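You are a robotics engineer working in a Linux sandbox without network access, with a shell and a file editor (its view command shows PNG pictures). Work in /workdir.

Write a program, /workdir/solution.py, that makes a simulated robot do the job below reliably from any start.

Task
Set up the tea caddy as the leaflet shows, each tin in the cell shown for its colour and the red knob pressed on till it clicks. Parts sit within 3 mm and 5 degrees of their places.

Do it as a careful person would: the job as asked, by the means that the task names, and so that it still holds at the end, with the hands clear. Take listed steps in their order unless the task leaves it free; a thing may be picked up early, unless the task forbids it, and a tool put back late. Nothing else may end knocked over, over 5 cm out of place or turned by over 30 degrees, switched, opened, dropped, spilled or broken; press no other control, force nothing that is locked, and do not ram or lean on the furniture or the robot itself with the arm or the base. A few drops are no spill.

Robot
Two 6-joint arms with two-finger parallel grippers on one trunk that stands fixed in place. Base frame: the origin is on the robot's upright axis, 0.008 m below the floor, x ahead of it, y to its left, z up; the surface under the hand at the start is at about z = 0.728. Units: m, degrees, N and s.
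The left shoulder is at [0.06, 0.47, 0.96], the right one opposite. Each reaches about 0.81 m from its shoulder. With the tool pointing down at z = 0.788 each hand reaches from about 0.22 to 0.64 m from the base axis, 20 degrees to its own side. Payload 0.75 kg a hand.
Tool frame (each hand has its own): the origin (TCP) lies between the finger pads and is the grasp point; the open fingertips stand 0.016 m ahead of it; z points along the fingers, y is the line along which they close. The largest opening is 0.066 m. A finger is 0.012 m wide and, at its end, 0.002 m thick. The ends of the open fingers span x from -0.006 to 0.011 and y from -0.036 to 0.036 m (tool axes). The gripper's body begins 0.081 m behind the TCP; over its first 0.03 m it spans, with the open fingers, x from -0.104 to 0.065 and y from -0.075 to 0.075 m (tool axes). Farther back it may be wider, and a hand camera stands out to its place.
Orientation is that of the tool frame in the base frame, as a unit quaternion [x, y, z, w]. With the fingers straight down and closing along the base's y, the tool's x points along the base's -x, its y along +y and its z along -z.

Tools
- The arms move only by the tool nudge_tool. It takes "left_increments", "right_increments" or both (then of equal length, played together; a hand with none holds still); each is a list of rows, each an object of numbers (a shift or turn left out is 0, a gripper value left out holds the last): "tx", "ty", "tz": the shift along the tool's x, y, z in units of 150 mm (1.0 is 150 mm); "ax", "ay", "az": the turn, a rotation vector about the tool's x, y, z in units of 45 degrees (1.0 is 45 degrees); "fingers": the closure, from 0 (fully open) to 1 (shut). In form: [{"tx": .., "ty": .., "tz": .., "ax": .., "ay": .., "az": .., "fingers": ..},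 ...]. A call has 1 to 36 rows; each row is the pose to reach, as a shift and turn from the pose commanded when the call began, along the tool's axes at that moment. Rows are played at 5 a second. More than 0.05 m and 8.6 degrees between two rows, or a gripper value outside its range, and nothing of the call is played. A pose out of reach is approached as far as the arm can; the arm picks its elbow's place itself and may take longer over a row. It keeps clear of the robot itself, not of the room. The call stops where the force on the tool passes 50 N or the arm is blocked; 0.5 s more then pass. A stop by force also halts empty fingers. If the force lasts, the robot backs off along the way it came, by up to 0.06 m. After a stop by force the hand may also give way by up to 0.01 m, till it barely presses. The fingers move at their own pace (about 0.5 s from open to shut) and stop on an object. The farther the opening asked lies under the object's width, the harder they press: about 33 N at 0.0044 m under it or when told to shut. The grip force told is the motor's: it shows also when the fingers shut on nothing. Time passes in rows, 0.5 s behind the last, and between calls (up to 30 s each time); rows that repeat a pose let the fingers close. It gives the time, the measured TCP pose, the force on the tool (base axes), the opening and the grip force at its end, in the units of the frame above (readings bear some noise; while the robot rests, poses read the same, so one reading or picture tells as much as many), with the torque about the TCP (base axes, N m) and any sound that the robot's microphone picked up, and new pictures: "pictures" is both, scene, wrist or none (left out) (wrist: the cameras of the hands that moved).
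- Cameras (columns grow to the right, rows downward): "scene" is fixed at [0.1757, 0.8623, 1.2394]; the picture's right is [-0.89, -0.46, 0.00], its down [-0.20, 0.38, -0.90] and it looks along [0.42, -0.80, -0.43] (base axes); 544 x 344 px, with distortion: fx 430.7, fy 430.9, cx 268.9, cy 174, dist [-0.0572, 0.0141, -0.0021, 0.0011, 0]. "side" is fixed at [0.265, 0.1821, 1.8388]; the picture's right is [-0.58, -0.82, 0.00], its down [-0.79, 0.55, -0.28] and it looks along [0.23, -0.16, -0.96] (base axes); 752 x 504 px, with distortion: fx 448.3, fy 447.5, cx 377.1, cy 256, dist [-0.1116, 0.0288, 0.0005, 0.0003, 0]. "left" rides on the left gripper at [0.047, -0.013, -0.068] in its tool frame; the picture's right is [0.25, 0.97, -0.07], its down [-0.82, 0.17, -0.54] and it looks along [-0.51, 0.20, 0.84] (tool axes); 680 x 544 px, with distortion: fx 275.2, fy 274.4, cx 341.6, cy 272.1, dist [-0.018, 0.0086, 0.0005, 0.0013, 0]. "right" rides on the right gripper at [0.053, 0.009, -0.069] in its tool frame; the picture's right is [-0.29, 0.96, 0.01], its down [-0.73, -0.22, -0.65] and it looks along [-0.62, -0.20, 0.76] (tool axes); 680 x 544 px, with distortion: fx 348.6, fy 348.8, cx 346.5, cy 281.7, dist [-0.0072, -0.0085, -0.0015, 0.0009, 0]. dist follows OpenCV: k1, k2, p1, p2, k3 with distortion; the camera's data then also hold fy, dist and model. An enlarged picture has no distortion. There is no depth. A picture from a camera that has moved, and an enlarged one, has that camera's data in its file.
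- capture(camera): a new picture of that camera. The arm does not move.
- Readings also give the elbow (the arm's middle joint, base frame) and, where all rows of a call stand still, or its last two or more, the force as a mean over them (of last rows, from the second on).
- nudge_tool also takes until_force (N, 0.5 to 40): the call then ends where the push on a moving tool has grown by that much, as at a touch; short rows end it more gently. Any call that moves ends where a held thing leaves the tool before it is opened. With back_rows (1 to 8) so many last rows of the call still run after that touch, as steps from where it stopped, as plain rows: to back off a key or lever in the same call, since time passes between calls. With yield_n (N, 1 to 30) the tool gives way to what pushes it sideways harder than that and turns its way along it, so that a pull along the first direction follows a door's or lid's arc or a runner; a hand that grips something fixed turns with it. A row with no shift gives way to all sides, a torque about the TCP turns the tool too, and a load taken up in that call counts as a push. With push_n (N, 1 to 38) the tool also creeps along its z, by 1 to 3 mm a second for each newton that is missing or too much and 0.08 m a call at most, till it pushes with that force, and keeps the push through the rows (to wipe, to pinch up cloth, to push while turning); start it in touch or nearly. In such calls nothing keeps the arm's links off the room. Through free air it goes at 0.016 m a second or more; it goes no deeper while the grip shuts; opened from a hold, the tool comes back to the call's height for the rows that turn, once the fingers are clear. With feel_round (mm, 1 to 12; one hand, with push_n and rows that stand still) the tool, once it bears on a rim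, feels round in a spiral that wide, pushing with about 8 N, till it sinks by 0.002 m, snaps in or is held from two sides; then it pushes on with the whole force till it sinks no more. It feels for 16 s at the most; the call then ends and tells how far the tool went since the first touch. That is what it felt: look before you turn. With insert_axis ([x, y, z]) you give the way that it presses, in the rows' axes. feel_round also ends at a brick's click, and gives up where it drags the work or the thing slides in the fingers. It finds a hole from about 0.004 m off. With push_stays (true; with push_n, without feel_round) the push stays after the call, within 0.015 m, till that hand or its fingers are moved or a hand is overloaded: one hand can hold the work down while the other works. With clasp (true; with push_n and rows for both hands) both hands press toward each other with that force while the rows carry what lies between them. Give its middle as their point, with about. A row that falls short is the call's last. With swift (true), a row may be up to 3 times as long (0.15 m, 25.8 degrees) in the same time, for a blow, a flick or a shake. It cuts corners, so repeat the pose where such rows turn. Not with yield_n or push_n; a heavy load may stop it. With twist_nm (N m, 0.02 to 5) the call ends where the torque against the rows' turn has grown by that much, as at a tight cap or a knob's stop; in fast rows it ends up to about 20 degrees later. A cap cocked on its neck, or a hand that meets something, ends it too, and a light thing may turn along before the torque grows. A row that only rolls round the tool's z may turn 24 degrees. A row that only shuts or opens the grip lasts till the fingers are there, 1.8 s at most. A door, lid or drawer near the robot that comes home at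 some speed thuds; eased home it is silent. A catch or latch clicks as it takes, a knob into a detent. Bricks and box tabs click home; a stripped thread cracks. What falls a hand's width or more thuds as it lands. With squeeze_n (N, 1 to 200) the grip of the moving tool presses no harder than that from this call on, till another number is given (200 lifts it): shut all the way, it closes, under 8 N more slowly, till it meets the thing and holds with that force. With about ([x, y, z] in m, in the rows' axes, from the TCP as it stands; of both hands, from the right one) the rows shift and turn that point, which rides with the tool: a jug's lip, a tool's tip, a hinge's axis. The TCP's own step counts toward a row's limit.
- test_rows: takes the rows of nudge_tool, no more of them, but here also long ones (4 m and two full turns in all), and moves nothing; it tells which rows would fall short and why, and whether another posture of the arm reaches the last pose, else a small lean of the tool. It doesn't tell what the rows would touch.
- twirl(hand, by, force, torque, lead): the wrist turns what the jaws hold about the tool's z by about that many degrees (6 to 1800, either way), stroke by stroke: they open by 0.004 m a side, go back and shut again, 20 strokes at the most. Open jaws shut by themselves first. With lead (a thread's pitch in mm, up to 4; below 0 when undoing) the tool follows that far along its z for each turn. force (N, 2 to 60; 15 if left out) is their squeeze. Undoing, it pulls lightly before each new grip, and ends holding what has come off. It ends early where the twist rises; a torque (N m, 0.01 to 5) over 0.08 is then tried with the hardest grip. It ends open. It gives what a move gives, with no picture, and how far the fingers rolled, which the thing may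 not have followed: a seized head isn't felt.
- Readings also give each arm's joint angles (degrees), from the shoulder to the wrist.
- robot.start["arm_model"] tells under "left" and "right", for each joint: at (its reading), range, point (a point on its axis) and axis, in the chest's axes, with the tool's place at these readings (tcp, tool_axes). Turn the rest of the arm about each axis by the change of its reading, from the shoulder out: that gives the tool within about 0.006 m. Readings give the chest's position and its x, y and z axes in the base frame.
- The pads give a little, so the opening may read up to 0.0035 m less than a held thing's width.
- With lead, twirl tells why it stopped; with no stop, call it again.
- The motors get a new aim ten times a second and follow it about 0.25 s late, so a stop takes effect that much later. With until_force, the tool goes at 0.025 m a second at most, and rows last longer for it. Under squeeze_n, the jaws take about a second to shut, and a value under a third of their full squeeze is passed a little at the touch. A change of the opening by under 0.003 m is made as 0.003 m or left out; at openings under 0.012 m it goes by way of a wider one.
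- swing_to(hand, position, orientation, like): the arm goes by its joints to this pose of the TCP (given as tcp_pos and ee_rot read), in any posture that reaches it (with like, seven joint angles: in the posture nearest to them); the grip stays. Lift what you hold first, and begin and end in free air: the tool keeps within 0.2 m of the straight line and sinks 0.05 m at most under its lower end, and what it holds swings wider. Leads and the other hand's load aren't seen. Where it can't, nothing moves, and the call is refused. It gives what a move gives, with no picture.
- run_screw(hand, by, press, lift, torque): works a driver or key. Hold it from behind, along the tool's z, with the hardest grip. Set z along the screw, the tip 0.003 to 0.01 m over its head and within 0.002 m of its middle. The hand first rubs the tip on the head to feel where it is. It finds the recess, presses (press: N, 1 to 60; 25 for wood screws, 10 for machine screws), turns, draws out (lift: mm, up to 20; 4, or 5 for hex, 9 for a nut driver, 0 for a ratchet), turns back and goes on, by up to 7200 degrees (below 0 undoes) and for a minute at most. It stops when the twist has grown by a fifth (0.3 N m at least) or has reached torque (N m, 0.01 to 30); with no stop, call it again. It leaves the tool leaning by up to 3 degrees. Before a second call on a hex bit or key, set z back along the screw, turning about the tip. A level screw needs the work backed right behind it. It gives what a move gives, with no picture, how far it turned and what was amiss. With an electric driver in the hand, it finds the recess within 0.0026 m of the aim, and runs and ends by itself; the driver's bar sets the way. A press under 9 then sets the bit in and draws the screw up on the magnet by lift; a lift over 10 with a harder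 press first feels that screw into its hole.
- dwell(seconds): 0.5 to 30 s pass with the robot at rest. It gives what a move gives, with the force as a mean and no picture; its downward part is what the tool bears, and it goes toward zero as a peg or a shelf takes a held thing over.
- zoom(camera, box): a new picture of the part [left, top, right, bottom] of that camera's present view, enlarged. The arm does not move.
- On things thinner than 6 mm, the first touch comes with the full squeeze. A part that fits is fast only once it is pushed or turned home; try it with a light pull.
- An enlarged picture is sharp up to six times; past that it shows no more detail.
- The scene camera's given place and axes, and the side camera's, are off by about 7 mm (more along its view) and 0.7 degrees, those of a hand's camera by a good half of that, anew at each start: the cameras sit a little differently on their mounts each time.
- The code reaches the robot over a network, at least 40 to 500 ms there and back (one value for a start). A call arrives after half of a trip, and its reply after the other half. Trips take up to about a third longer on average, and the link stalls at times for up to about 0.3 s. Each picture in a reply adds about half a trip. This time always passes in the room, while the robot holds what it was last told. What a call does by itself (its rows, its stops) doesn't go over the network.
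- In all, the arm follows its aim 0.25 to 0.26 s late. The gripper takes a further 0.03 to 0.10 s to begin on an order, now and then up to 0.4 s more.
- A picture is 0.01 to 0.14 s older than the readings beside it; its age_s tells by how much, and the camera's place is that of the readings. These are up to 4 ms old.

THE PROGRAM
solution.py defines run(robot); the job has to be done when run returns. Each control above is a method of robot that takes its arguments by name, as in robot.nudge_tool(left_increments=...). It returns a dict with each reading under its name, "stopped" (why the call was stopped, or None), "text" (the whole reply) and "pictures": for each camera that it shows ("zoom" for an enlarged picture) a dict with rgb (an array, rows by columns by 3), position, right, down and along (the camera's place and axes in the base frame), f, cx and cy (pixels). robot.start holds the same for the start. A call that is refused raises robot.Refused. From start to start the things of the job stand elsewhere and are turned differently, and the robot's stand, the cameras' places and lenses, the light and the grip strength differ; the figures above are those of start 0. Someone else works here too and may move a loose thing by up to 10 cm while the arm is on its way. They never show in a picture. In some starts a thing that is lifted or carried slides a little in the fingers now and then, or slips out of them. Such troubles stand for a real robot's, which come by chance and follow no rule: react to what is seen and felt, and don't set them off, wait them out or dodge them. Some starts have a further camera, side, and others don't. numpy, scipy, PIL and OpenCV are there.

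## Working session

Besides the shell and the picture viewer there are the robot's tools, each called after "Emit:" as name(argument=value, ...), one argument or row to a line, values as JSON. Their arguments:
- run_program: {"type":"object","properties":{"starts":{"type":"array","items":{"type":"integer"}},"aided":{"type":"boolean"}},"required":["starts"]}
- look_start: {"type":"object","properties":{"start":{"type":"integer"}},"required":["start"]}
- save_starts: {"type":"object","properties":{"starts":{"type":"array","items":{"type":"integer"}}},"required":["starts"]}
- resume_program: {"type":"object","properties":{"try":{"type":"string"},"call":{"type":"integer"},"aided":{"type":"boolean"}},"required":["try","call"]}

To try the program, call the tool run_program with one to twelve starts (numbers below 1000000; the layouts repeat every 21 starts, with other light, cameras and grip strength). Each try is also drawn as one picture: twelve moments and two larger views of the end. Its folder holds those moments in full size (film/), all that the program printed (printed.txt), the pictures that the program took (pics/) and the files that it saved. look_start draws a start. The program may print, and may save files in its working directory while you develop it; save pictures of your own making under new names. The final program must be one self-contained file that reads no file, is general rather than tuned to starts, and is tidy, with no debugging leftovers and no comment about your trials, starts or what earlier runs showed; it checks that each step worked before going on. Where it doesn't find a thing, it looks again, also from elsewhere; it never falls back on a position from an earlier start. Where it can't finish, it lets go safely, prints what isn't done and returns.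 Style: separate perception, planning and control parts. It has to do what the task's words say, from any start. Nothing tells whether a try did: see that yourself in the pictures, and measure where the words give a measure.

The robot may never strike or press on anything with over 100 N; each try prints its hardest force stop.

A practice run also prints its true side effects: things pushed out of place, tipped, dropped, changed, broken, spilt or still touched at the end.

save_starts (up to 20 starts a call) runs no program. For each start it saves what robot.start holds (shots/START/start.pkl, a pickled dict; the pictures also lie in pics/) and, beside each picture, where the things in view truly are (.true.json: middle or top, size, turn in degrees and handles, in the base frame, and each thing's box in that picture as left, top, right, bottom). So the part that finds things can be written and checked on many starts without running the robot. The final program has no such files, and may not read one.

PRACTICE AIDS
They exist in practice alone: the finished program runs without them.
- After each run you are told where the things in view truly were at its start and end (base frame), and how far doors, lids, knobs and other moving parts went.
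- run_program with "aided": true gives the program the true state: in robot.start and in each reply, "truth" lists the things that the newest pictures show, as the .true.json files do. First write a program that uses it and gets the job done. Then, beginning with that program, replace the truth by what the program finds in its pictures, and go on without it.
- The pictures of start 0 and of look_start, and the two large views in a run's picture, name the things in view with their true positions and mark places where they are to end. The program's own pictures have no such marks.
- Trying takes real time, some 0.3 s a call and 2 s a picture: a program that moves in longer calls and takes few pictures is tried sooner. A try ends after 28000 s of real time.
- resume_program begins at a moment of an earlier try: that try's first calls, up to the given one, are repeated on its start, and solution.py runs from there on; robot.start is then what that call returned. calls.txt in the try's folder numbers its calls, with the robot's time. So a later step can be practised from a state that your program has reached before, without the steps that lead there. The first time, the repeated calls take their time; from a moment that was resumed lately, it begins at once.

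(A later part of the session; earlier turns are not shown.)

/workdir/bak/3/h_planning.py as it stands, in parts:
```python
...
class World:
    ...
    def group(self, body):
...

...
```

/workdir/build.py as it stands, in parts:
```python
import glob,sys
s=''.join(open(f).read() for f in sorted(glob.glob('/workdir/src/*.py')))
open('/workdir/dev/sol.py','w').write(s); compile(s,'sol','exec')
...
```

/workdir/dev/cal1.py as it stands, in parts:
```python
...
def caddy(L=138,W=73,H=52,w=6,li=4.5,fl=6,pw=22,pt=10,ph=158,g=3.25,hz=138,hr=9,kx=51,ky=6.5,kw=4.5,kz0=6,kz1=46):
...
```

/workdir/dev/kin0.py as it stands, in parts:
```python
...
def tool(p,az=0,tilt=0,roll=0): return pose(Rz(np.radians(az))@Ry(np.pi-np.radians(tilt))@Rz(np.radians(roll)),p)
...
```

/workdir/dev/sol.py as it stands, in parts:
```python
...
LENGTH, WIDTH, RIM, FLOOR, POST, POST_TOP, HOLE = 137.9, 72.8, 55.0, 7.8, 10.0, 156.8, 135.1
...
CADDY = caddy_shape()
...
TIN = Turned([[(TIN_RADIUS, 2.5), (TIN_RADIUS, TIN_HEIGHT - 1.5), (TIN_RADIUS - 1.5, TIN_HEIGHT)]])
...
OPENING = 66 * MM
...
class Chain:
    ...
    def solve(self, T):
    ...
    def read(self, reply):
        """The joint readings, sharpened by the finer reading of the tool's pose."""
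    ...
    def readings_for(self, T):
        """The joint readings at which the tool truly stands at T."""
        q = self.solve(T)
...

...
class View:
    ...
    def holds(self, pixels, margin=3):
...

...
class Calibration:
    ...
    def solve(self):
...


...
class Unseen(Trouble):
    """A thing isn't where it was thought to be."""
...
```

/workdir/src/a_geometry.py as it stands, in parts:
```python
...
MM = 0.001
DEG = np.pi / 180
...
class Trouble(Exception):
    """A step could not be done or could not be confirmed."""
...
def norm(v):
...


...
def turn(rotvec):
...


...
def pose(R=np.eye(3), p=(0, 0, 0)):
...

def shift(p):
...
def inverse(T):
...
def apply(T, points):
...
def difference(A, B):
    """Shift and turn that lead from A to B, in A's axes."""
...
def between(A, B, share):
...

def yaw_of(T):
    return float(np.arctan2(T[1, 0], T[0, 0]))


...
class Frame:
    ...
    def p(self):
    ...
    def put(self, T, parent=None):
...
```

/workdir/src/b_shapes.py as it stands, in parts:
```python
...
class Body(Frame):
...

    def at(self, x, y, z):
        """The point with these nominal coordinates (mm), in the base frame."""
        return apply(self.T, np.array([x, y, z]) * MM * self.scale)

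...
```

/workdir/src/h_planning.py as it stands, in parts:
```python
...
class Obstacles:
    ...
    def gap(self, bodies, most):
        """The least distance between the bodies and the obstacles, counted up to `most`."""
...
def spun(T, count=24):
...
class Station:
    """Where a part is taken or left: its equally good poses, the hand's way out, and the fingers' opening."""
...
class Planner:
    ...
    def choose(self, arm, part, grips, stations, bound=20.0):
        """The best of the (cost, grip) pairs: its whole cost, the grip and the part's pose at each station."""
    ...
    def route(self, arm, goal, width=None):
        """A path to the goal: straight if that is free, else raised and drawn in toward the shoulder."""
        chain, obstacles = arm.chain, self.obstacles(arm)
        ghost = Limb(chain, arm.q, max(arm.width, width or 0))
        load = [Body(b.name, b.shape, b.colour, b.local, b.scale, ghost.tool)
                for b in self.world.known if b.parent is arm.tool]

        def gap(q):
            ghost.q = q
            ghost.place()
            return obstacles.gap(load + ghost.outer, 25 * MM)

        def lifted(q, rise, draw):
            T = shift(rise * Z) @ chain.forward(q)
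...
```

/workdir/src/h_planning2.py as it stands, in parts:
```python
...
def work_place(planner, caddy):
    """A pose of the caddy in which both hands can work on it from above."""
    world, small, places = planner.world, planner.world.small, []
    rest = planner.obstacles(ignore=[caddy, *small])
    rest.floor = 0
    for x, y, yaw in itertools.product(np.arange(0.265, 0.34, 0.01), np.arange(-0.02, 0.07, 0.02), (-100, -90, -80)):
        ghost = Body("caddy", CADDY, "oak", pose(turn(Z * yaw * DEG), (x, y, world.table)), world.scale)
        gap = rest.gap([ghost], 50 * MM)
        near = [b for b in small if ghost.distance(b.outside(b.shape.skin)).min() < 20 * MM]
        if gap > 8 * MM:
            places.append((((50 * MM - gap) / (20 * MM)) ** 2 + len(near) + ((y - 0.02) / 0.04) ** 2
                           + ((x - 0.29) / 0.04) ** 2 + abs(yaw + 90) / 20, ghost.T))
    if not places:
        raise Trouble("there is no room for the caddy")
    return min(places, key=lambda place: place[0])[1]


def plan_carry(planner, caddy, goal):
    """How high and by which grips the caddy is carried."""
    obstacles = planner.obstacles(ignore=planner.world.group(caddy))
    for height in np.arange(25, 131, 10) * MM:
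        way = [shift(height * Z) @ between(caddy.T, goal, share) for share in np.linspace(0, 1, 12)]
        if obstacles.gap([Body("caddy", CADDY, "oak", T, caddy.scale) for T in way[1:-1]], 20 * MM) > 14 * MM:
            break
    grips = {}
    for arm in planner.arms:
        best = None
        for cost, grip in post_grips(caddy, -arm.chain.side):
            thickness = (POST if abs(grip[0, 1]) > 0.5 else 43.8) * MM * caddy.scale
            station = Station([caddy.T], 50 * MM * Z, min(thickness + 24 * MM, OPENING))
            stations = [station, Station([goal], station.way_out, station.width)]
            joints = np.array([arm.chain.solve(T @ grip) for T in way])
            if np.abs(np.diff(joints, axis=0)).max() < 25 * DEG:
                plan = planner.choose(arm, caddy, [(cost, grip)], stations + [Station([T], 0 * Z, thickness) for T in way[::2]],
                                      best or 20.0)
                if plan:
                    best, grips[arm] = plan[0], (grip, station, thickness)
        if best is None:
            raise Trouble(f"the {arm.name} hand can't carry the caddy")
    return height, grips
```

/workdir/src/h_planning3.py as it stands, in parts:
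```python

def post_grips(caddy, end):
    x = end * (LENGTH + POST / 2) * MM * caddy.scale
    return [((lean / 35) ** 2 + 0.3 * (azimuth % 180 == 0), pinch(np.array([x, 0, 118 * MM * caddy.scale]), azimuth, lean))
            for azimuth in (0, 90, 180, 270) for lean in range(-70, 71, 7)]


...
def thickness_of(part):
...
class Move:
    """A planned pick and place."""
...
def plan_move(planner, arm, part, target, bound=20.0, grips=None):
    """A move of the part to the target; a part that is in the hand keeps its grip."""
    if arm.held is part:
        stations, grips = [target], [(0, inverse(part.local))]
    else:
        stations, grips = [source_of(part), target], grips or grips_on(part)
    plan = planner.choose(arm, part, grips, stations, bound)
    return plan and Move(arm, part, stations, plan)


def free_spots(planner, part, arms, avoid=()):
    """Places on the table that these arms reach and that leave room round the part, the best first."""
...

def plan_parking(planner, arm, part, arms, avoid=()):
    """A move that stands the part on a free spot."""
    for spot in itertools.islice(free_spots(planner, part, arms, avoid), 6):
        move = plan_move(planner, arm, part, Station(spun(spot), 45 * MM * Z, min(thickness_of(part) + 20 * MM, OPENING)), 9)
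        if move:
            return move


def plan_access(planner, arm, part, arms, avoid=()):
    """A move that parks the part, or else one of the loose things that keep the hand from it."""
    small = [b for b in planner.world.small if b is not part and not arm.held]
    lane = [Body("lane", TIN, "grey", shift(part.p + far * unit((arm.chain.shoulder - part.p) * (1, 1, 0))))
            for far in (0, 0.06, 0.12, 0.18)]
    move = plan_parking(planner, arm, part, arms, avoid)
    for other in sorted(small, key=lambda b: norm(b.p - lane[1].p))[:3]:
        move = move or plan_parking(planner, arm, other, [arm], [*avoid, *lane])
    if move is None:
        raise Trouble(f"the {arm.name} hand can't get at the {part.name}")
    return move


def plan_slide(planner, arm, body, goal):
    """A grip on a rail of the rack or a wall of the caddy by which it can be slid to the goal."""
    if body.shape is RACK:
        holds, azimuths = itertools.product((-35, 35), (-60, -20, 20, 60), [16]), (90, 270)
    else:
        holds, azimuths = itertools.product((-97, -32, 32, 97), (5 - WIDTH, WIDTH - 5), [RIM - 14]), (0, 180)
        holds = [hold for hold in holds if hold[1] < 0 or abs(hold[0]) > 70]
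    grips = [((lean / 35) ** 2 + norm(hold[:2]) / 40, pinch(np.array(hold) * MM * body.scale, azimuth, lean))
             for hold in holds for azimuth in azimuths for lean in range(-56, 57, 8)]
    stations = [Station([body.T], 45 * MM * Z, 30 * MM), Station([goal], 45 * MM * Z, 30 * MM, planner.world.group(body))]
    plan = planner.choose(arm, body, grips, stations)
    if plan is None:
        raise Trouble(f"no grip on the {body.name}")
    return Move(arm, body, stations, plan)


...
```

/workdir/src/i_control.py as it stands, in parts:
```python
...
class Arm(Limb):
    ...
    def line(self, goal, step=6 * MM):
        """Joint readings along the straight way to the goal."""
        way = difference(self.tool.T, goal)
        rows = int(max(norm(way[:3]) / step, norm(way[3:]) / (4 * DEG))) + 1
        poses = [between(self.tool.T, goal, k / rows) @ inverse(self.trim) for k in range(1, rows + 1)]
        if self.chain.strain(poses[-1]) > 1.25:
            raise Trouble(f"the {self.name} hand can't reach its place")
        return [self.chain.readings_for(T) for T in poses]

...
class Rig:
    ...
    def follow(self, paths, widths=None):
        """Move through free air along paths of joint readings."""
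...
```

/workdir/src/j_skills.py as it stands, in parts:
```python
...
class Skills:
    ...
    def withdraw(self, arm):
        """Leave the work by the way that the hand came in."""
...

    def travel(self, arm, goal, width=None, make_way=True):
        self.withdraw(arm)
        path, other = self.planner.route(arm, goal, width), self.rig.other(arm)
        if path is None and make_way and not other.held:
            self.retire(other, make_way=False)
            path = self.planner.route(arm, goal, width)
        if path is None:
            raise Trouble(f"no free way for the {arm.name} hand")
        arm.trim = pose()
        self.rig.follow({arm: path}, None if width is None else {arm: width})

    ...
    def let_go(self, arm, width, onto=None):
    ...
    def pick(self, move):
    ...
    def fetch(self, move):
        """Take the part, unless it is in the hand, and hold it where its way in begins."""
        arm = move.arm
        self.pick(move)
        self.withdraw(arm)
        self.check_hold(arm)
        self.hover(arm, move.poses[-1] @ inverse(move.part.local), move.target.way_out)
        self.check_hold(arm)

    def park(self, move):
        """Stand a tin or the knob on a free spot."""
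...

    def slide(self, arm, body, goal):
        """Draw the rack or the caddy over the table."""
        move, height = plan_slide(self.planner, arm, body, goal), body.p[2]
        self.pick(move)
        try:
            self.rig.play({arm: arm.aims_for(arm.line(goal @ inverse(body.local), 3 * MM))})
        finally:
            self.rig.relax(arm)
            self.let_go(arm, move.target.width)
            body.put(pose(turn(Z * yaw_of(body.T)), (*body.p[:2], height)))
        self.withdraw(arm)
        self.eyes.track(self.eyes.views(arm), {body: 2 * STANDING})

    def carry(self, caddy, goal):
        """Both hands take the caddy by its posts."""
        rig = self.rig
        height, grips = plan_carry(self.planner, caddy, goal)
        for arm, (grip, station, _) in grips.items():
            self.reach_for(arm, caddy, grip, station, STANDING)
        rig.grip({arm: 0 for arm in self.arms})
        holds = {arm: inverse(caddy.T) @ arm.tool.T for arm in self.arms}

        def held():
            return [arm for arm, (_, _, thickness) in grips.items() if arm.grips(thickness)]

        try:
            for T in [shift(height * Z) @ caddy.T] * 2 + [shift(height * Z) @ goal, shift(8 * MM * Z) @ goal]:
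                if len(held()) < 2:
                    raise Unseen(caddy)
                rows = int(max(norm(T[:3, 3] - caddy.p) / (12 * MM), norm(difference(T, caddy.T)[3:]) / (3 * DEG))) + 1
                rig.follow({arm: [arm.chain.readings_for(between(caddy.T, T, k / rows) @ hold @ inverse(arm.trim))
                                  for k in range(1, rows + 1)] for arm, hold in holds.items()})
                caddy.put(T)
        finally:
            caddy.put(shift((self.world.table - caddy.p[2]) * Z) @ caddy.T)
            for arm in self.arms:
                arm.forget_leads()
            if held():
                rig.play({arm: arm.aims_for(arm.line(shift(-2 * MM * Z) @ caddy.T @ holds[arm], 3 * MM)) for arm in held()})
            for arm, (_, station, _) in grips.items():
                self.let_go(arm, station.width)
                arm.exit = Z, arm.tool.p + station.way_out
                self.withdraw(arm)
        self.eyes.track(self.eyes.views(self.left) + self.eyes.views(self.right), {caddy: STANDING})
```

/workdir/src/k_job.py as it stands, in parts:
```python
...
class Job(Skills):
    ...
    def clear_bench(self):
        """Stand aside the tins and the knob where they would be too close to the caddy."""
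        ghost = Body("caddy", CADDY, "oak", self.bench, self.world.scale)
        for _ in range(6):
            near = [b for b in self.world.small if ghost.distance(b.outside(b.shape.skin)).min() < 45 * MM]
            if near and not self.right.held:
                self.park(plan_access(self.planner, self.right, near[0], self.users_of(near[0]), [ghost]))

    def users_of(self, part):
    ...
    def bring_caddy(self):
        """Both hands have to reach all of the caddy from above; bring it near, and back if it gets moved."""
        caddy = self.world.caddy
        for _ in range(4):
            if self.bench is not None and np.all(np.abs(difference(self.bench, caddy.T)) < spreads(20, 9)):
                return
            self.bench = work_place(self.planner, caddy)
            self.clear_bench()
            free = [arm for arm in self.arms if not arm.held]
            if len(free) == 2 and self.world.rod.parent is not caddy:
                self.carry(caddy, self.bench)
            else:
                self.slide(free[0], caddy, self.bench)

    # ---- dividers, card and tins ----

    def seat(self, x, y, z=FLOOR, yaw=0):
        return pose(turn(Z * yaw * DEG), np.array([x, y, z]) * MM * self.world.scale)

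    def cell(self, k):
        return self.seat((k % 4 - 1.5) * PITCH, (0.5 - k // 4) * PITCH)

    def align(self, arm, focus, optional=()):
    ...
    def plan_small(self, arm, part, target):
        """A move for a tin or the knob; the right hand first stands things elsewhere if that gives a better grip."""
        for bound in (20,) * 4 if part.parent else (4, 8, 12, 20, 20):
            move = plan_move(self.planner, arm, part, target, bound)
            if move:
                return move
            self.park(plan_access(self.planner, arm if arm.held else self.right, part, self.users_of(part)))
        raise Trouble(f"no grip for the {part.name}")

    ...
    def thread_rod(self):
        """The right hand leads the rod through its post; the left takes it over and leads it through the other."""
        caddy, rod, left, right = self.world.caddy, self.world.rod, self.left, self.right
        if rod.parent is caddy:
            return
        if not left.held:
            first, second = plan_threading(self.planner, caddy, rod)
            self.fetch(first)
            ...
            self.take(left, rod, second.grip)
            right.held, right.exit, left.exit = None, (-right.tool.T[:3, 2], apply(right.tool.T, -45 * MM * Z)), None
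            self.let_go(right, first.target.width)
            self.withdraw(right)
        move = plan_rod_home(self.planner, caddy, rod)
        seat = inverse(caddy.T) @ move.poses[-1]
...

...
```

```bash
cd /workdir && python3 - <<'E'
from dev.ed import *
f='src/h_planning2.py'
cut(f,'def plan_carry','def post_grips','''def plan_carry(planner, caddy, goal):
    """The caddy's poses on a way over all things, and each hand's grip; None if a hand can't manage."""
    obstacles = planner.obstacles(ignore=planner.world.group(caddy))
    flat = [between(caddy.T, goal, share) for share in np.linspace(0, 1, 12)]
    heights = [next((h for h in np.arange(20, 130, 5) * MM if obstacles.gap([caddy.copy_at(shift(h * Z) @ T)], 15 * MM) > 14 * MM), 0.13)
               for T in flat[1:-1]]
    way = [shift(max(heights[max(k - 3, 0):k + 2]) * Z) @ T for k, T in enumerate(flat)]
    grips = {}
    for arm in planner.arms:
        bound = 20.0
        for cost, grip in post_grips(caddy, -arm.chain.side):
            thickness = (POST if abs(grip[0, 1]) > 0.5 else 43.8) * MM * caddy.scale
            ends = [Station([T], -55 * MM * (T @ grip)[:3, 2], min(thickness + 24 * MM, OPENING)) for T in (caddy.T, goal)]
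            joints = np.array([arm.chain.solve(T @ grip) for T in way])
            if np.abs(np.diff(joints, axis=0)).max() < 25 * DEG:
                plan = planner.choose(arm, caddy, [(cost, grip)], ends + [Station([T], 0 * Z, thickness) for T in way[::2]], bound)
                if plan:
                    bound, grips[arm] = plan[0], (grip, ends[0], thickness)
    return (way, grips) if len(grips) == 2 else None


def plan_drawing_near(planner, caddy):
    """A one-handed slide after which both hands reach the caddy's posts better."""
    obstacles = planner.obstacles(ignore=planner.world.group(caddy))
    obstacles.floor, options = 0, []
    for x, y, yaw in itertools.product(np.arange(-0.12, 0.03, 0.02), np.arange(-0.12, 0.13, 0.02), (-10, 0, 10)):
        ghost = caddy.copy_at(shift((x, y, 0)) @ caddy.T @ pose(turn(Z * yaw * DEG)))
        reach = max(norm(ghost.at(-arm.chain.side * LENGTH, 0, HOLE) - arm.chain.shoulder) for arm in planner.arms)
        options.append((reach + 0.1 * np.hypot(x, y) + abs(yaw) * MM, ghost.T))
    room = min(obstacles.gap([caddy], 12 * MM) - 2 * MM, 10 * MM)
    for _, goal in sorted(options, key=lambda option: option[0]):
        if obstacles.gap([caddy.copy_at(between(caddy.T, goal, share)) for share in (1, 0.75, 0.5, 0.25)], 12 * MM) > room:
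            moves = [move for move in (plan_slide(planner, arm, caddy, goal) for arm in planner.arms) if move]
            if moves:
                return min(moves, key=lambda move: move.cost)
    raise Trouble("the hands can't reach the caddy")


''')
sub(f,'Body("caddy", CADDY, "oak", pose(turn(Z * yaw * DEG), (x, y, world.table)), world.scale)','caddy.copy_at(pose(turn(Z * yaw * DEG), (x, y, world.table)))')
sub('src/b_shapes.py','    def at(self','''    def copy_at(self, local, parent=None):
        return Body(self.name, self.shape, self.colour, local, self.scale, parent)

    def at(self''')
sub('src/h_planning.py','''[Body(b.name, b.shape, b.colour, b.local, b.scale, ghost.tool)
                for b''','[b.copy_at(b.local, ghost.tool) for b')
f='src/h_planning3.py'
sub(f,'''    if plan is None:
        raise Trouble(f"no grip on the {body.name}")
    return Move(''','    return plan and Move(')
sub(f,'for azimuth in azimuths for lean in range(-56, 57, 8)','for azimuth in azimuths for lean in range(-64, 65, 8)')
sub(f,'Body("lane", TIN, "grey", shift(','part.copy_at(shift(')
cut(f,'def plan_parking','def plan_access','''def parking_moves(planner, arm, part, arms, avoid=(), count=6):
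    """Moves that stand the part on a free spot."""
    for spot in itertools.islice(free_spots(planner, part, arms, avoid), count):
        move = plan_move(planner, arm, part, Station(spun(spot), 45 * MM * Z, min(thickness_of(part) + 20 * MM, OPENING)), 9)
        if move:
            yield move


def plan_handover(planner, giver, taker, part, target):
    """The giver's move to the spot from which the taker can best bring the part to the target."""
    def cost(move):
        stand = part.T, part.parent
        part.put(move.poses[-1])
        onward = plan_move(planner, taker, part, target, 10)
        part.put(*stand)
        return move.cost + 2 * onward.cost if onward else np.inf

    return min(parking_moves(planner, giver, part, planner.arms, count=14), key=cost, default=None)


''')
sub(f,'move = plan_parking(planner, arm, part, arms, avoid)','move = next(parking_moves(planner, arm, part, arms, avoid), None)')
sub(f,'plan_parking(planner, arm, other, [arm], [*avoid, *lane])','next(parking_moves(planner, arm, other, [arm], [*avoid, *lane]), None)')
f='src/j_skills.py'
cut(f,'    def slide(self','        self.pick(move)\n        try','''    def slide(self, arm, body, goal):
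        """Draw the rack or the caddy over the table."""
        move, height = plan_slide(self.planner, arm, body, goal), body.p[2]
        if move is None:
            raise Trouble(f"no grip on the {body.name}")
''')
sub(f,'''    def carry(self, caddy, goal):''','''    def carry(self, caddy, way, grips):''')
sub(f,'''        height, grips = plan_carry(self.planner, caddy, goal)
''','')
cut(f,'            for T in [shift(height','        finally:\n            caddy.put','''            for leg in (way[:1], way[:1], way[1:6], way[6:], [shift((caddy.p[2] + 8 * MM - way[-1][2, 3]) * Z) @ way[-1]]):
                if len(held()) < 2:
                    raise Unseen(caddy)
                poses = [T for A, B in zip([caddy.T, *leg], leg) for T in steps_between(A, B, 14 * MM)]
                rig.follow({arm: [arm.chain.readings_for(T @ hold @ inverse(arm.trim)) for T in poses]
                            for arm, hold in holds.items()})
                caddy.put(leg[-1])
''')
sub(f,'''                arm.exit = Z, arm.tool.p + station.way_out
                self.withdraw(arm)
''','''                self.back_off(arm, 55 * MM)
''')
sub(f,'    def travel(self','''    def back_off(self, arm, distance):
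        arm.exit = -arm.tool.T[:3, 2], apply(arm.tool.T, -distance * Z)
        self.withdraw(arm)

    def travel(self''')
sub('src/a_geometry.py','def yaw_of','''def steps_between(A, B, step):
    """Poses on the straight way from A to B, at most a step and four degrees apart."""
    way = difference(A, B)
    count = int(max(norm(way[:3]) / step, norm(way[3:]) / (4 * DEG))) + 1
    return [between(A, B, k / count) for k in range(1, count + 1)]


def yaw_of''')
cut('src/i_control.py','        way = difference(self.tool.T, goal)','        if self.chain.strain','''        poses = [T @ inverse(self.trim) for T in steps_between(self.tool.T, goal, step)]
''')
f='src/k_job.py'
sub(f,'Body("caddy", CADDY, "oak", self.bench, self.world.scale)','self.world.caddy.copy_at(self.bench)')
cut(f,'            if len(free) == 2 and self.world.rod','    # ---- dividers','''            plan = len(free) == 2 and plan_carry(self.planner, caddy, self.bench)
            if plan:
                self.carry(caddy, *plan)
            elif len(free) == 2:
                move = plan_drawing_near(self.planner, caddy)
                self.slide(move.arm, caddy, move.poses[-1])
            else:
                self.slide(free[0], caddy, self.bench)

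''')
sub(f,'''            right.held, right.exit, left.exit = None, (-right.tool.T[:3, 2], apply(right.tool.T, -45 * MM * Z)), None
            self.let_go(right, first.target.width)
            self.withdraw(right)
''','''            right.held = left.exit = None
            self.let_go(right, first.target.width)
            self.back_off(right, 45 * MM)
''')
sub(f,'''            self.park(plan_access(self.planner, arm if arm.held else self.right, part, self.users_of(part)))
''','''            giver = arm if arm.held else self.right
            self.park(giver is not arm and plan_handover(self.planner, giver, arm, part, target)
                      or plan_access(self.planner, giver, part, self.users_of(part)))
''')
E
python3 build.py; bash dev/mockall.sh
```

```text
2343 lines
## 0 l 46 lean 21 r 20 lean 0 DONE 348 sim 804s calls 348 cpu 13s
## 1 l 54 lean 28 r 17 lean 0 DONE 387 sim 865s calls 387 cpu 13s
## 2 l 46 lean 21 r 22 lean 0 DONE 361 sim 798s calls 361 cpu 13s
## 3 l 40 lean 42 r 19 lean 0 DONE 377 sim 800s calls 377 cpu 13s
## 4 l 64 lean 49 r 22 lean 0 DONE 448 sim 961s calls 448 cpu 14s
## 5 371 no free way for the left hand. travel<hover<reach_for<pick<fetch<fit_knob| GAVE UP sim 774s calls 373 cpu 12s
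## 6 l 43 lean 21 r 26 lean 0 DONE 393 sim 882s calls 393 cpu 15s
## 7 l 25 lean 21 r 25 lean 10 DONE 353 sim 782s calls 353 cpu 14s
## 8 l 53 lean 49 r 22 lean 0 DONE 385 sim 835s calls 385 cpu 13s
## 9 l 39 lean 21 r 27 lean 0 DONE 364 sim 830s calls 364 cpu 14s
## 10 l 26 lean 14 r 25 lean 0 DONE 361 sim 784s calls 361 cpu 13s
## 11 427 no grip for the knob. plan_small<fit_knob| GAVE UP sim 879s calls 429 cpu 14s
## 12 l 45 lean 21 r 18 lean 0 DONE 367 sim 826s calls 367 cpu 13s
## 13 l 41 lean 28 r 23 lean 0 DONE 374 sim 830s calls 374 cpu 13s
## 14 l 43 lean 21 r 26 lean 0 DONE 368 sim 790s calls 368 cpu 13s
## 15 l 41 lean 21 r 24 lean 0 DONE 363 sim 800s calls 363 cpu 14s
## 16 l 33 lean 21 r 20 lean 0 DONE 369 sim 780s calls 369 cpu 13s
## 17 0  left hand can't carry the caddy. plan_carry<carry<bring_caddy<prepare| GAVE UP sim 6s calls 2 cpu 0s
## 18 l 35 lean 21 r 25 lean 0 DONE 443 sim 928s calls 443 cpu 15s
## 19 l 32 lean 21 r 26 lean 0 DONE 357 sim 767s calls 357 cpu 13sTraceback (most recent call last):
  File "<stdin>", line 3, in <module>
  File "/workdir/dev/ed.py", line 4, in cut
    f='/workdir/'+f; s=open(f).read(); i=s.index(a); j=len(s) if b is None else s.index(b,i); open(f,'w').write(s[:i]+new+s[j:])
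                                                                                ~~~~~~~^^^^^
ValueError: substring not found
```

```bash
cd /tmp/bash_jobs.$UID && d=$(ls -td */ | sed -n 2p) && ls -la $d | head
```

```text
total 12
drwx------  3 agent agent 4096 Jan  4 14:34 .
drwxrwxrwt 10 root  root  4096 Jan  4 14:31 ..
drwx------  2 agent agent 4096 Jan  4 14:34 6ddb53115254
```

```bash
cd /workdir && cat > dev/ed.py <<'E'
import glob
def _f(f,a):
    f='/workdir/'+f
    if a not in open(f).read():
        c=[g for g in glob.glob('/workdir/src/*.py') if a in open(g).read()]
        if len(c)==1 and 'src/' in f: return c[0]
        print('!! NOT FOUND',f,repr(a[:70])); return None
    return f
def sub(f,a,b,n=1):
    f=_f(f,a)
    if f: s=open(f).read(); open(f,'w').write(s.replace(a,b) if n==0 else s.replace(a,b,n))
def cut(f,a,b,new=''):
    f=_f(f,a)
    if f:
        s=open(f).read(); i=s.index(a); j=len(s) if b is None else s.find(b,i)
        if j<0: print('!! END NOT FOUND',f,repr(b[:70])); open('/tmp/lost_edit.txt','w').write(new)
        else: open(f,'w').write(s[:i]+new+s[j:])
def app(f,s): open('/workdir/'+f,'a').write(s)
E
cat src/h_planning2.py src/h_planning3.py >> src/h_planning.py && rm src/h_planning[23].py && python3 - <<'E'
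from dev.ed import *
f='src/h_planning.py'
cut(f,'def plan_carry','def post_grips','''def plan_carry(planner, caddy, goal):
    """The caddy's poses on a way over all things, and each hand's grip; None if a hand can't manage."""
    obstacles = planner.obstacles(ignore=planner.world.group(caddy))

    def height(T):
        clear = (h for h in np.arange(20, 130, 5) * MM if obstacles.gap([caddy.copy_at(shift(h * Z) @ T)], 15 * MM) > 14 * MM)
        return next(clear, 130 * MM)

    flat = [between(caddy.T, goal, share) for share in np.linspace(0, 1, 12)]
    heights, grips = list(map(height, flat[1:-1])), {}
    way = [shift(max(heights[max(k - 3, 0):k + 2]) * Z) @ T for k, T in enumerate(flat)]
    for arm in planner.arms:
        bound = 20.0
        for cost, grip in post_grips(caddy, -arm.chain.side):
            thickness = (POST if abs(grip[0, 1]) > 0.5 else 43.8) * MM * caddy.scale
            ends = [Station([T], -55 * MM * (T @ grip)[:3, 2], min(thickness + 24 * MM, OPENING)) for T in (caddy.T, goal)]
            joints = np.array([arm.chain.solve(T @ grip) for T in way])
            if np.abs(np.diff(joints, axis=0)).max() < 25 * DEG:
                plan = planner.choose(arm, caddy, [(cost, grip)], ends + [Station([T], 0 * Z, thickness) for T in way[::2]], bound)
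                if plan:
                    bound, grips[arm] = plan[0], (grip, ends[0], thickness)
    return (way, grips) if len(grips) == 2 else None


def plan_drawing_near(planner, caddy):
    """A one-handed slide after which both hands reach the caddy's posts better."""
    obstacles = planner.obstacles(ignore=planner.world.group(caddy))
    obstacles.floor, options = 0, []
    for x, y, yaw in itertools.product(np.arange(-0.12, 0.03, 0.02), np.arange(-0.12, 0.13, 0.02), (-10, 0, 10)):
        ghost = caddy.copy_at(shift((x, y, 0)) @ caddy.T @ pose(turn(Z * yaw * DEG)))
        reach = max(norm(ghost.at(-arm.chain.side * LENGTH, 0, HOLE) - arm.chain.shoulder) for arm in planner.arms)
        options.append((reach + 0.1 * np.hypot(x, y) + abs(yaw) * MM, ghost.T))
    room = min(obstacles.gap([caddy], 12 * MM) - 2 * MM, 10 * MM)
    for _, goal in sorted(options, key=lambda option: option[0]):
        if obstacles.gap([caddy.copy_at(between(caddy.T, goal, share)) for share in (1, 0.75, 0.5, 0.25)], 12 * MM) > room:
            moves = [move for move in (plan_slide(planner, arm, caddy, goal) for arm in planner.arms) if move]
            if moves:
                return min(moves, key=lambda move: move.cost)
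    raise Trouble("the hands can't reach the caddy")


''')
sub(f,'Body("caddy", CADDY, "oak", pose(turn(Z * yaw * DEG), (x, y, world.table)), world.scale)','caddy.copy_at(pose(turn(Z * yaw * DEG), (x, y, world.table)))')
sub('src/b_shapes.py','    def at(self','''    def copy_at(self, local, parent=None):
        return Body(self.name, self.shape, self.colour, local, self.scale, parent)

    def at(self''')
sub(f,'''[Body(b.name, b.shape, b.colour, b.local, b.scale, ghost.tool)
                for b''','[b.copy_at(b.local, ghost.tool) for b')
sub(f,'''    if plan is None:
        raise Trouble(f"no grip on the {body.name}")
    return Move(''','    return plan and Move(')
sub(f,'for azimuth in azimuths for lean in range(-56, 57, 8)','for azimuth in azimuths for lean in range(-64, 65, 8)')
sub(f,'Body("lane", TIN, "grey", shift(','part.copy_at(shift(')
cut(f,'def plan_parking','def plan_access','''def parking_moves(planner, arm, part, arms, avoid=(), count=6):
    """Moves that stand the part on a free spot."""
    for spot in itertools.islice(free_spots(planner, part, arms, avoid), count):
        move = plan_move(planner, arm, part, Station(spun(spot), 45 * MM * Z, min(thickness_of(part) + 20 * MM, OPENING)), 9)
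        if move:
            yield move


def plan_handover(planner, giver, taker, part, target):
    """The giver's move to the spot from which the taker can best bring the part to the target."""
    def cost(move):
        stand = part.T, part.parent
        part.put(move.poses[-1])
        onward = plan_move(planner, taker, part, target, 10)
        part.put(*stand)
        return move.cost + 2 * onward.cost if onward else np.inf

    return min(parking_moves(planner, giver, part, planner.arms, count=14), key=cost, default=None)


''')
sub(f,'move = plan_parking(planner, arm, part, arms, avoid)','move = next(parking_moves(planner, arm, part, arms, avoid), None)')
sub(f,'plan_parking(planner, arm, other, [arm], [*avoid, *lane])','next(parking_moves(planner, arm, other, [arm], [*avoid, *lane]), None)')
f='src/j_skills.py'
cut(f,'    def slide(self','        self.pick(move)\n        try','''    def slide(self, arm, body, goal):
        """Draw the rack or the caddy over the table."""
        move, height = plan_slide(self.planner, arm, body, goal), body.p[2]
        if move is None:
            raise Trouble(f"no grip on the {body.name}")
''')
sub(f,'''    def carry(self, caddy, goal):''','''    def carry(self, caddy, way, grips):''')
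sub(f,'''        height, grips = plan_carry(self.planner, caddy, goal)
''','')
cut(f,'            for T in [shift(height','        finally:\n            caddy.put','''            for leg in (way[:1], way[:1], way[1:6], way[6:], [shift((caddy.p[2] + 8 * MM - way[-1][2, 3]) * Z) @ way[-1]]):
                if len(held()) < 2:
                    raise Unseen(caddy)
                poses = [T for A, B in zip([caddy.T, *leg], leg) for T in steps_between(A, B, 14 * MM)]
                rig.follow({arm: [arm.chain.readings_for(T @ hold @ inverse(arm.trim)) for T in poses]
                            for arm, hold in holds.items()})
                caddy.put(leg[-1])
''')
sub(f,'''                arm.exit = Z, arm.tool.p + station.way_out
                self.withdraw(arm)
''','''                self.back_off(arm, 55 * MM)
''')
sub(f,'    def travel(self','''    def back_off(self, arm, distance):
        arm.exit = -arm.tool.T[:3, 2], apply(arm.tool.T, -distance * Z)
        self.withdraw(arm)

    def travel(self''')
sub('src/a_geometry.py','def yaw_of','''def steps_between(A, B, step):
    """Poses on the straight way from A to B, at most a step and four degrees apart."""
    way = difference(A, B)
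    count = int(max(norm(way[:3]) / step, norm(way[3:]) / (4 * DEG))) + 1
    return [between(A, B, k / count) for k in range(1, count + 1)]


def yaw_of''')
cut('src/i_control.py','        way = difference(self.tool.T, goal)','        if self.chain.strain','''        poses = [T @ inverse(self.trim) for T in steps_between(self.tool.T, goal, step)]
''')
f='src/k_job.py'
sub(f,'Body("caddy", CADDY, "oak", self.bench, self.world.scale)','self.world.caddy.copy_at(self.bench)')
cut(f,'            if len(free) == 2 and self.world.rod','    # ---- dividers','''            plan = len(free) == 2 and plan_carry(self.planner, caddy, self.bench)
            if plan:
                self.carry(caddy, *plan)
            elif len(free) == 2:
                move = plan_drawing_near(self.planner, caddy)
                self.slide(move.arm, caddy, move.poses[-1])
            else:
                self.slide(free[0], caddy, self.bench)

''')
sub(f,'''            right.held, right.exit, left.exit = None, (-right.tool.T[:3, 2], apply(right.tool.T, -45 * MM * Z)), None
            self.let_go(right, first.target.width)
            self.withdraw(right)
''','''            right.held = left.exit = None
            self.let_go(right, first.target.width)
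            self.back_off(right, 45 * MM)
''')
sub(f,'''            self.park(plan_access(self.planner, arm if arm.held else self.right, part, self.users_of(part)))
''','''            giver = arm if arm.held else self.right
            self.park(giver is not arm and plan_handover(self.planner, giver, arm, part, target)
                      or plan_access(self.planner, giver, part, self.users_of(part)))
''')
E
python3 build.py && bash dev/mockall.sh | sed 's/sim .*cpu//' | paste - - -
```

```text
2386 lines
## 0 l 46 lean 21 r 20 lean 0 DONE 349  14s	## 1 l 38 lean 14 r 17 lean 0 DONE 385  14s	## 2 l 46 lean 21 r 22 lean 0 DONE 358  15s
## 3 l 24 lean 14 r 19 lean 0 DONE 373  16s	## 4 l 64 lean 35 r 22 lean 0 DONE 448  16s	## 5 l 52 lean 28 r 26 lean 0 DONE 375  14s
## 6 l 43 lean 21 r 26 lean 0 DONE 391  17s	## 7 l 25 lean 21 r 25 lean 10 DONE 359  16s	## 8 l 45 lean 28 r 21 lean 0 DONE 388  14s
## 9 l 19 lean 7 r 27 lean 0 DONE 368  16s	## 10 l 26 lean 14 r 25 lean 0 DONE 360  14s	## 11 l 34 lean 14 r 30 lean 0 DONE 404  15s
## 12 l 45 lean 21 r 18 lean 0 DONE 362  14s	## 13 l 41 lean 28 r 23 lean 0 DONE 374  14s	## 14 l 22 lean 7 r 26 lean 0 DONE 365  16s
## 15 l 41 lean 21 r 24 lean 0 DONE 359  16s	## 16 l 33 lean 21 r 20 lean 0 DONE 367  15s	## 17 8  caddy unseen. take<pick<slide<bring_caddy<prepare| GAVE UP  1s
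## 18 l 35 lean 21 r 25 lean 0 DONE 439  18s	## 19 l 23 lean 7 r 25 lean 0 DONE 359  16s	
```

Emit:
run_program(
  starts=[7,17,11,13,4,1],
)

```text
start 7: the program ran to its end; ended at 1080 s after 763 calls; force stops 0; side effects: none; picture: runs/026_start7/film.png
truly, at the start (base frame, m): tea caddy middle [0.582, 0.062, 0.786], turned -76.0 degrees; short divider middle [0.405, 0.376, 0.741], turned -101.0 degrees; short divider middle [0.441, 0.369, 0.741], turned -101.0 degrees; short divider middle [0.477, 0.358, 0.741], turned -102.0 degrees; long divider middle [0.514, 0.354, 0.741], turned -101.0 degrees; tea menu card middle [0.55, 0.347, 0.774], turned -101.0 degrees; assam tea tin middle [0.546, -0.196, 0.752], turned -123.0 degrees; green tea tin middle [0.58, -0.391, 0.752], turned -59.0 degrees; chamomile tea tin middle [0.682, -0.277, 0.752], turned -85.0 degrees; mint tea tin middle [0.638, -0.408, 0.752], turned -60.0 degrees; rooibos tea tin middle [0.585, -0.303, 0.752], turned -97.0 degrees; berry tea tin middle [0.365, -0.263, 0.752], turned -41.0 degrees; jasmine tea tin middle [0.633, -0.198, 0.752], turned -125.0 degrees; chai tea tin middle [0.493, -0.287, 0.752], turned -93.0 degrees; caddy handle middle [0.405, 0.023, 0.735], turned 176.0 degrees; handle knob middle [0.428, -0.155, 0.723], turned -73.0 degrees
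truly, at the end (base frame, m): tea caddy middle [0.27, 0.02, 0.786], turned -89.0 degrees; short divider middle [0.266, -0.041, 0.741], turned -179.0 degrees; short divider middle [0.265, 0.02, 0.741], turned 1.0 degrees; short divider middle [0.264, 0.08, 0.741], turned 1.0 degrees; long divider middle [0.265, 0.019, 0.741], turned -89.0 degrees; tea menu card middle [0.335, 0.022, 0.794], turned -89.0 degrees; assam tea tin middle [0.236, 0.109, 0.76], turned -32.0 degrees; green tea tin middle [0.234, 0.048, 0.76], turned -28.0 degrees; chamomile tea tin middle [0.236, -0.01, 0.76], turned -25.0 degrees; mint tea tin middle [0.237, -0.071, 0.76], turned 33.0 degrees; rooibos tea tin middle [0.293, 0.11, 0.76], turned -52.0 degrees; berry tea tin middle [0.296, 0.051, 0.76], turned 139.0 degrees; jasmine tea tin middle [0.296, -0.009, 0.76], turned -107.0 degrees; chai tea tin middle [0.295, -0.072, 0.76], turned 147.0 degrees; caddy handle middle [0.264, 0.016, 0.837], turned -179.0 degrees; handle knob middle [0.262, 0.167, 0.837], turned 1.0 degrees
659  knob hasn't clicked. fit_knob| 680  knob hasn't clicked. fit_knob| 700  knob hasn't clicked. fit_knob| 719  knob hasn't clicked. fit_knob| 740  knob hasn't clicked. fit_knob| 761  knob hasn't clicked. fit_knob| GAVE UP

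start 17: the program ran to its end; ended at 745 s after 479 calls; force stops 0; side effects: none; picture: runs/026_start17/film.png
truly, at the start (base frame, m): tea caddy middle [0.582, -0.119, 0.805], turned -118.0 degrees; short divider middle [0.437, 0.273, 0.757], turned -95.0 degrees; short divider middle [0.476, 0.27, 0.757], turned -95.0 degrees; short divider middle [0.515, 0.267, 0.757], turned -95.0 degrees; long divider middle [0.554, 0.264, 0.757], turned -95.0 degrees; tea menu card middle [0.594, 0.261, 0.792], turned -95.0 degrees; assam tea tin middle [0.595, -0.309, 0.77], turned -99.0 degrees; green tea tin middle [0.712, -0.264, 0.77], turned -77.0 degrees; chamomile tea tin middle [0.615, -0.503, 0.77], turned -54.0 degrees; mint tea tin middle [0.337, -0.354, 0.77], turned -122.0 degrees; rooibos tea tin middle [0.374, -0.521, 0.77], turned -76.0 degrees; berry tea tin middle [0.48, -0.386, 0.77], turned -64.0 degrees; jasmine tea tin middle [0.671, -0.424, 0.77], turned -81.0 degrees; chai tea tin middle [0.565, -0.394, 0.77], turned -105.0 degrees; caddy handle middle [0.422, 0.0, 0.745], turned 153.0 degrees; handle knob middle [0.306, -0.22, 0.738], turned -117.0 degrees
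truly, at the end (base frame, m): tea caddy middle [0.292, 0.037, 0.805], turned -90.0 degrees; short divider middle [0.287, -0.027, 0.757], turned 0.0 degrees; short divider middle [0.286, 0.037, 0.757], turned 0.0 degrees; short divider middle [0.286, 0.1, 0.757], turned -180.0 degrees; long divider middle [0.286, 0.037, 0.757], turned -90.0 degrees; tea menu card middle [0.361, 0.037, 0.814], turned -90.0 degrees; assam tea tin middle [0.595, -0.309, 0.77], turned -99.0 degrees; green tea tin middle [0.712, -0.264, 0.77], turned -77.0 degrees; chamomile tea tin middle [0.615, -0.503, 0.77], turned -54.0 degrees; mint tea tin middle [0.337, -0.354, 0.77], turned -122.0 degrees; rooibos tea tin middle [0.315, 0.13, 0.778], turned 166.0 degrees; berry tea tin middle [0.48, -0.386, 0.77], turned -64.0 degrees; jasmine tea tin middle [0.671, -0.424, 0.77], turned -81.0 degrees; chai tea tin middle [0.565, -0.394, 0.77], turned -105.0 degrees; caddy handle middle [0.422, 0.0, 0.745], turned 154.0 degrees; handle knob middle [0.306, -0.22, 0.738], turned -117.0 degrees
319  orange tin stands off the middle of its cell. stand_in| 350  orange tin stands off the middle of its cell. stand_in| 384  orange tin stands off the middle of its cell. stand_in| 412  orange tin stands off the middle of its cell. stand_in| 442  orange tin stands off the middle of its cell. stand_in| 476  orange tin stands off the middle of its cell. stand_in| GAVE UP

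start 11: the program ran to its end; ended at 1355 s after 925 calls; force stops 0; side effects: none; picture: runs/026_start11/film.png
truly, at the start (base frame, m): tea caddy middle [0.617, 0.07, 0.802], turned -84.0 degrees; short divider middle [0.451, 0.394, 0.751], turned -63.0 degrees; short divider middle [0.488, 0.413, 0.751], turned -63.0 degrees; short divider middle [0.526, 0.433, 0.751], turned -63.0 degrees; long divider middle [0.564, 0.452, 0.751], turned -63.0 degrees; tea menu card middle [0.601, 0.472, 0.788], turned -63.0 degrees; assam tea tin middle [0.447, -0.298, 0.764], turned -131.0 degrees; green tea tin middle [0.653, -0.339, 0.764], turned -111.0 degrees; chamomile tea tin middle [0.753, -0.227, 0.764], turned -58.0 degrees; mint tea tin middle [0.379, -0.19, 0.764], turned -98.0 degrees; rooibos tea tin middle [0.585, -0.221, 0.764], turned -52.0 degrees; berry tea tin middle [0.693, -0.133, 0.764], turned -88.0 degrees; jasmine tea tin middle [0.662, -0.246, 0.764], turned -100.0 degrees; chai tea tin middle [0.544, -0.128, 0.764], turned -79.0 degrees; caddy handle middle [0.43, 0.054, 0.744], turned -159.0 degrees; handle knob middle [0.464, -0.196, 0.73], turned -116.0 degrees
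truly, at the end (base frame, m): tea caddy middle [0.281, 0.025, 0.802], turned -91.0 degrees; short divider middle [0.274, -0.044, 0.751], turned 179.0 degrees; short divider middle [0.275, 0.025, 0.751], turned -1.0 degrees; short divider middle [0.276, 0.094, 0.751], turned -1.0 degrees; long divider middle [0.275, 0.025, 0.751], turned -91.0 degrees; tea menu card middle [0.355, 0.024, 0.812], turned -91.0 degrees; assam tea tin middle [0.243, 0.128, 0.772], turned -86.0 degrees; green tea tin middle [0.243, 0.061, 0.772], turned -96.0 degrees; chamomile tea tin middle [0.239, -0.008, 0.772], turned 1.0 degrees; mint tea tin middle [0.241, -0.079, 0.772], turned 169.0 degrees; rooibos tea tin middle [0.311, 0.129, 0.772], turned 22.0 degrees; berry tea tin middle [0.311, 0.059, 0.772], turned -90.0 degrees; jasmine tea tin middle [0.311, -0.009, 0.772], turned -70.0 degrees; chai tea tin middle [0.307, -0.08, 0.772], turned 78.0 degrees; caddy handle middle [0.275, 0.022, 0.861], turned 179.0 degrees; handle knob middle [0.277, 0.194, 0.861], turned -1.0 degrees
345  orange tin stands off the middle of its cell. stand_in| 375  orange tin stands off the middle of its cell. stand_in| 818  knob hasn't clicked. fit_knob| 839  knob hasn't clicked. fit_knob| 860  knob hasn't clicked. fit_knob| 881  knob hasn't clicked. fit_knob| 902  knob hasn't clicked. fit_knob| 923  knob hasn't clicked. fit_knob| GAVE UP

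start 13: the program ran to its end; ended at 355 s after 206 calls; force stops 0; side effects: none; picture: runs/026_start13/film.png
truly, at the start (base frame, m): tea caddy middle [0.585, -0.05, 0.79], turned -116.0 degrees; short divider middle [0.475, 0.318, 0.741], turned -104.0 degrees; short divider middle [0.514, 0.308, 0.741], turned -104.0 degrees; short divider middle [0.553, 0.299, 0.741], turned -104.0 degrees; long divider middle [0.592, 0.289, 0.741], turned -104.0 degrees; tea menu card middle [0.631, 0.279, 0.776], turned -104.0 degrees; assam tea tin middle [0.52, -0.409, 0.753], turned -142.0 degrees; green tea tin middle [0.703, -0.281, 0.753], turned -81.0 degrees; chamomile tea tin middle [0.344, -0.242, 0.753], turned -92.0 degrees; mint tea tin middle [0.636, -0.251, 0.753], turned -83.0 degrees; rooibos tea tin middle [0.537, -0.326, 0.753], turned -81.0 degrees; berry tea tin middle [0.396, -0.426, 0.753], turned -92.0 degrees; jasmine tea tin middle [0.596, -0.451, 0.753], turned -107.0 degrees; chai tea tin middle [0.698, -0.354, 0.753], turned -107.0 degrees; caddy handle middle [0.452, 0.005, 0.735], turned 165.0 degrees; handle knob middle [0.543, -0.263, 0.721], turned -74.0 degrees
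truly, at the end (base frame, m): tea caddy middle [0.585, -0.05, 0.79], turned -116.0 degrees; short divider middle [0.475, 0.318, 0.741], turned -104.0 degrees; short divider middle [0.514, 0.308, 0.741], turned -104.0 degrees; short divider middle [0.553, 0.299, 0.741], turned -104.0 degrees; long divider middle [0.592, 0.289, 0.741], turned -104.0 degrees; tea menu card middle [0.631, 0.279, 0.776], turned -104.0 degrees; assam tea tin middle [0.52, -0.409, 0.753], turned -142.0 degrees; green tea tin middle [0.703, -0.281, 0.753], turned -81.0 degrees; chamomile tea tin middle [0.344, -0.242, 0.753], turned -92.0 degrees; mint tea tin middle [0.636, -0.251, 0.753], turned -83.0 degrees; rooibos tea tin middle [0.537, -0.326, 0.753], turned -81.0 degrees; berry tea tin middle [0.396, -0.426, 0.753], turned -92.0 degrees; jasmine tea tin middle [0.596, -0.451, 0.753], turned -107.0 degrees; chai tea tin middle [0.698, -0.354, 0.753], turned -107.0 degrees; caddy handle middle [0.452, 0.005, 0.735], turned 165.0 degrees; handle knob middle [0.543, -0.263, 0.721], turned -74.0 degrees
34  leaflet isn't found. survey| 68  leaflet isn't found. survey| 102  leaflet isn't found. survey| 136  leaflet isn't found. survey| 170  leaflet isn't found. survey| 204  leaflet isn't found. survey| GAVE UP

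start 4: the program ran to its end; ended at 345 s after 206 calls; force stops 0; side effects: none; picture: runs/026_start4/film.png
truly, at the start (base frame, m): tea caddy middle [0.621, 0.12, 0.812], turned -84.0 degrees; short divider middle [0.428, 0.393, 0.761], turned -72.0 degrees; short divider middle [0.467, 0.406, 0.761], turned -72.0 degrees; short divider middle [0.507, 0.419, 0.761], turned -72.0 degrees; long divider middle [0.547, 0.432, 0.761], turned -72.0 degrees; tea menu card middle [0.587, 0.445, 0.799], turned -72.0 degrees; assam tea tin middle [0.576, -0.214, 0.774], turned -131.0 degrees; green tea tin middle [0.718, -0.124, 0.774], turned -73.0 degrees; chamomile tea tin middle [0.652, -0.342, 0.774], turned -43.0 degrees; mint tea tin middle [0.612, -0.104, 0.774], turned -100.0 degrees; rooibos tea tin middle [0.672, -0.252, 0.774], turned -87.0 degrees; berry tea tin middle [0.494, -0.327, 0.774], turned -74.0 degrees; jasmine tea tin middle [0.423, -0.168, 0.774], turned -101.0 degrees; chai tea tin middle [0.751, -0.238, 0.774], turned -110.0 degrees; caddy handle middle [0.478, 0.102, 0.755], turned -1.0 degrees; handle knob middle [0.366, 0.022, 0.741], turned -112.0 degrees
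truly, at the end (base frame, m): tea caddy middle [0.621, 0.12, 0.812], turned -84.0 degrees; short divider middle [0.428, 0.393, 0.761], turned -72.0 degrees; short divider middle [0.467, 0.406, 0.761], turned -72.0 degrees; short divider middle [0.507, 0.419, 0.761], turned -72.0 degrees; long divider middle [0.547, 0.432, 0.761], turned -72.0 degrees; tea menu card middle [0.587, 0.445, 0.799], turned -72.0 degrees; assam tea tin middle [0.576, -0.214, 0.774], turned -131.0 degrees; green tea tin middle [0.718, -0.124, 0.774], turned -73.0 degrees; chamomile tea tin middle [0.652, -0.342, 0.774], turned -43.0 degrees; mint tea tin middle [0.612, -0.104, 0.774], turned -100.0 degrees; rooibos tea tin middle [0.672, -0.252, 0.774], turned -87.0 degrees; berry tea tin middle [0.494, -0.327, 0.774], turned -74.0 degrees; jasmine tea tin middle [0.423, -0.168, 0.774], turned -101.0 degrees; chai tea tin middle [0.751, -0.238, 0.774], turned -110.0 degrees; caddy handle middle [0.478, 0.102, 0.755], turned -1.0 degrees; handle knob middle [0.366, 0.022, 0.741], turned -112.0 degrees
34  leaflet isn't found. survey| 68  leaflet isn't found. survey| 102  leaflet isn't found. survey| 136  leaflet isn't found. survey| 170  leaflet isn't found. survey| 204  leaflet isn't found. survey| GAVE UP

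start 1: the program ran to its end; ended at 330 s after 206 calls; force stops 0; side effects: none; picture: runs/026_start1/film.png
truly, at the start (base frame, m): tea caddy middle [0.593, 0.037, 0.805], turned -91.0 degrees; short divider middle [0.523, 0.42, 0.754], turned -117.0 degrees; short divider middle [0.561, 0.4, 0.754], turned -117.0 degrees; short divider middle [0.599, 0.381, 0.754], turned -117.0 degrees; long divider middle [0.637, 0.362, 0.754], turned -117.0 degrees; tea menu card middle [0.674, 0.342, 0.791], turned -117.0 degrees; assam tea tin middle [0.357, -0.154, 0.767], turned -141.0 degrees; green tea tin middle [0.743, -0.331, 0.767], turned -86.0 degrees; chamomile tea tin middle [0.618, -0.352, 0.767], turned -73.0 degrees; mint tea tin middle [0.415, -0.393, 0.767], turned -149.0 degrees; rooibos tea tin middle [0.672, -0.25, 0.767], turned -117.0 degrees; berry tea tin middle [0.578, -0.204, 0.767], turned -79.0 degrees; jasmine tea tin middle [0.587, -0.277, 0.767], turned -167.0 degrees; chai tea tin middle [0.717, -0.165, 0.767], turned -96.0 degrees; caddy handle middle [0.435, 0.049, 0.747], turned 11.0 degrees; handle knob middle [0.492, -0.157, 0.733], turned -127.0 degrees
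truly, at the end (base frame, m): tea caddy middle [0.593, 0.037, 0.805], turned -91.0 degrees; short divider middle [0.523, 0.42, 0.754], turned -117.0 degrees; short divider middle [0.561, 0.4, 0.754], turned -117.0 degrees; short divider middle [0.599, 0.381, 0.754], turned -117.0 degrees; long divider middle [0.637, 0.362, 0.754], turned -117.0 degrees; tea menu card middle [0.674, 0.342, 0.791], turned -117.0 degrees; assam tea tin middle [0.357, -0.154, 0.767], turned -141.0 degrees; green tea tin middle [0.743, -0.331, 0.767], turned -86.0 degrees; chamomile tea tin middle [0.618, -0.352, 0.767], turned -73.0 degrees; mint tea tin middle [0.415, -0.393, 0.767], turned -149.0 degrees; rooibos tea tin middle [0.672, -0.25, 0.767], turned -117.0 degrees; berry tea tin middle [0.578, -0.204, 0.767], turned -79.0 degrees; jasmine tea tin middle [0.587, -0.277, 0.767], turned -167.0 degrees; chai tea tin middle [0.717, -0.165, 0.767], turned -96.0 degrees; caddy handle middle [0.435, 0.049, 0.747], turned 11.0 degrees; handle knob middle [0.492, -0.157, 0.733], turned -127.0 degrees
34  leaflet isn't found. survey| 68  leaflet isn't found. survey| 102  leaflet isn't found. survey| 136  leaflet isn't found. survey| 170  leaflet isn't found. survey| 204  leaflet isn't found. survey| GAVE UP
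```

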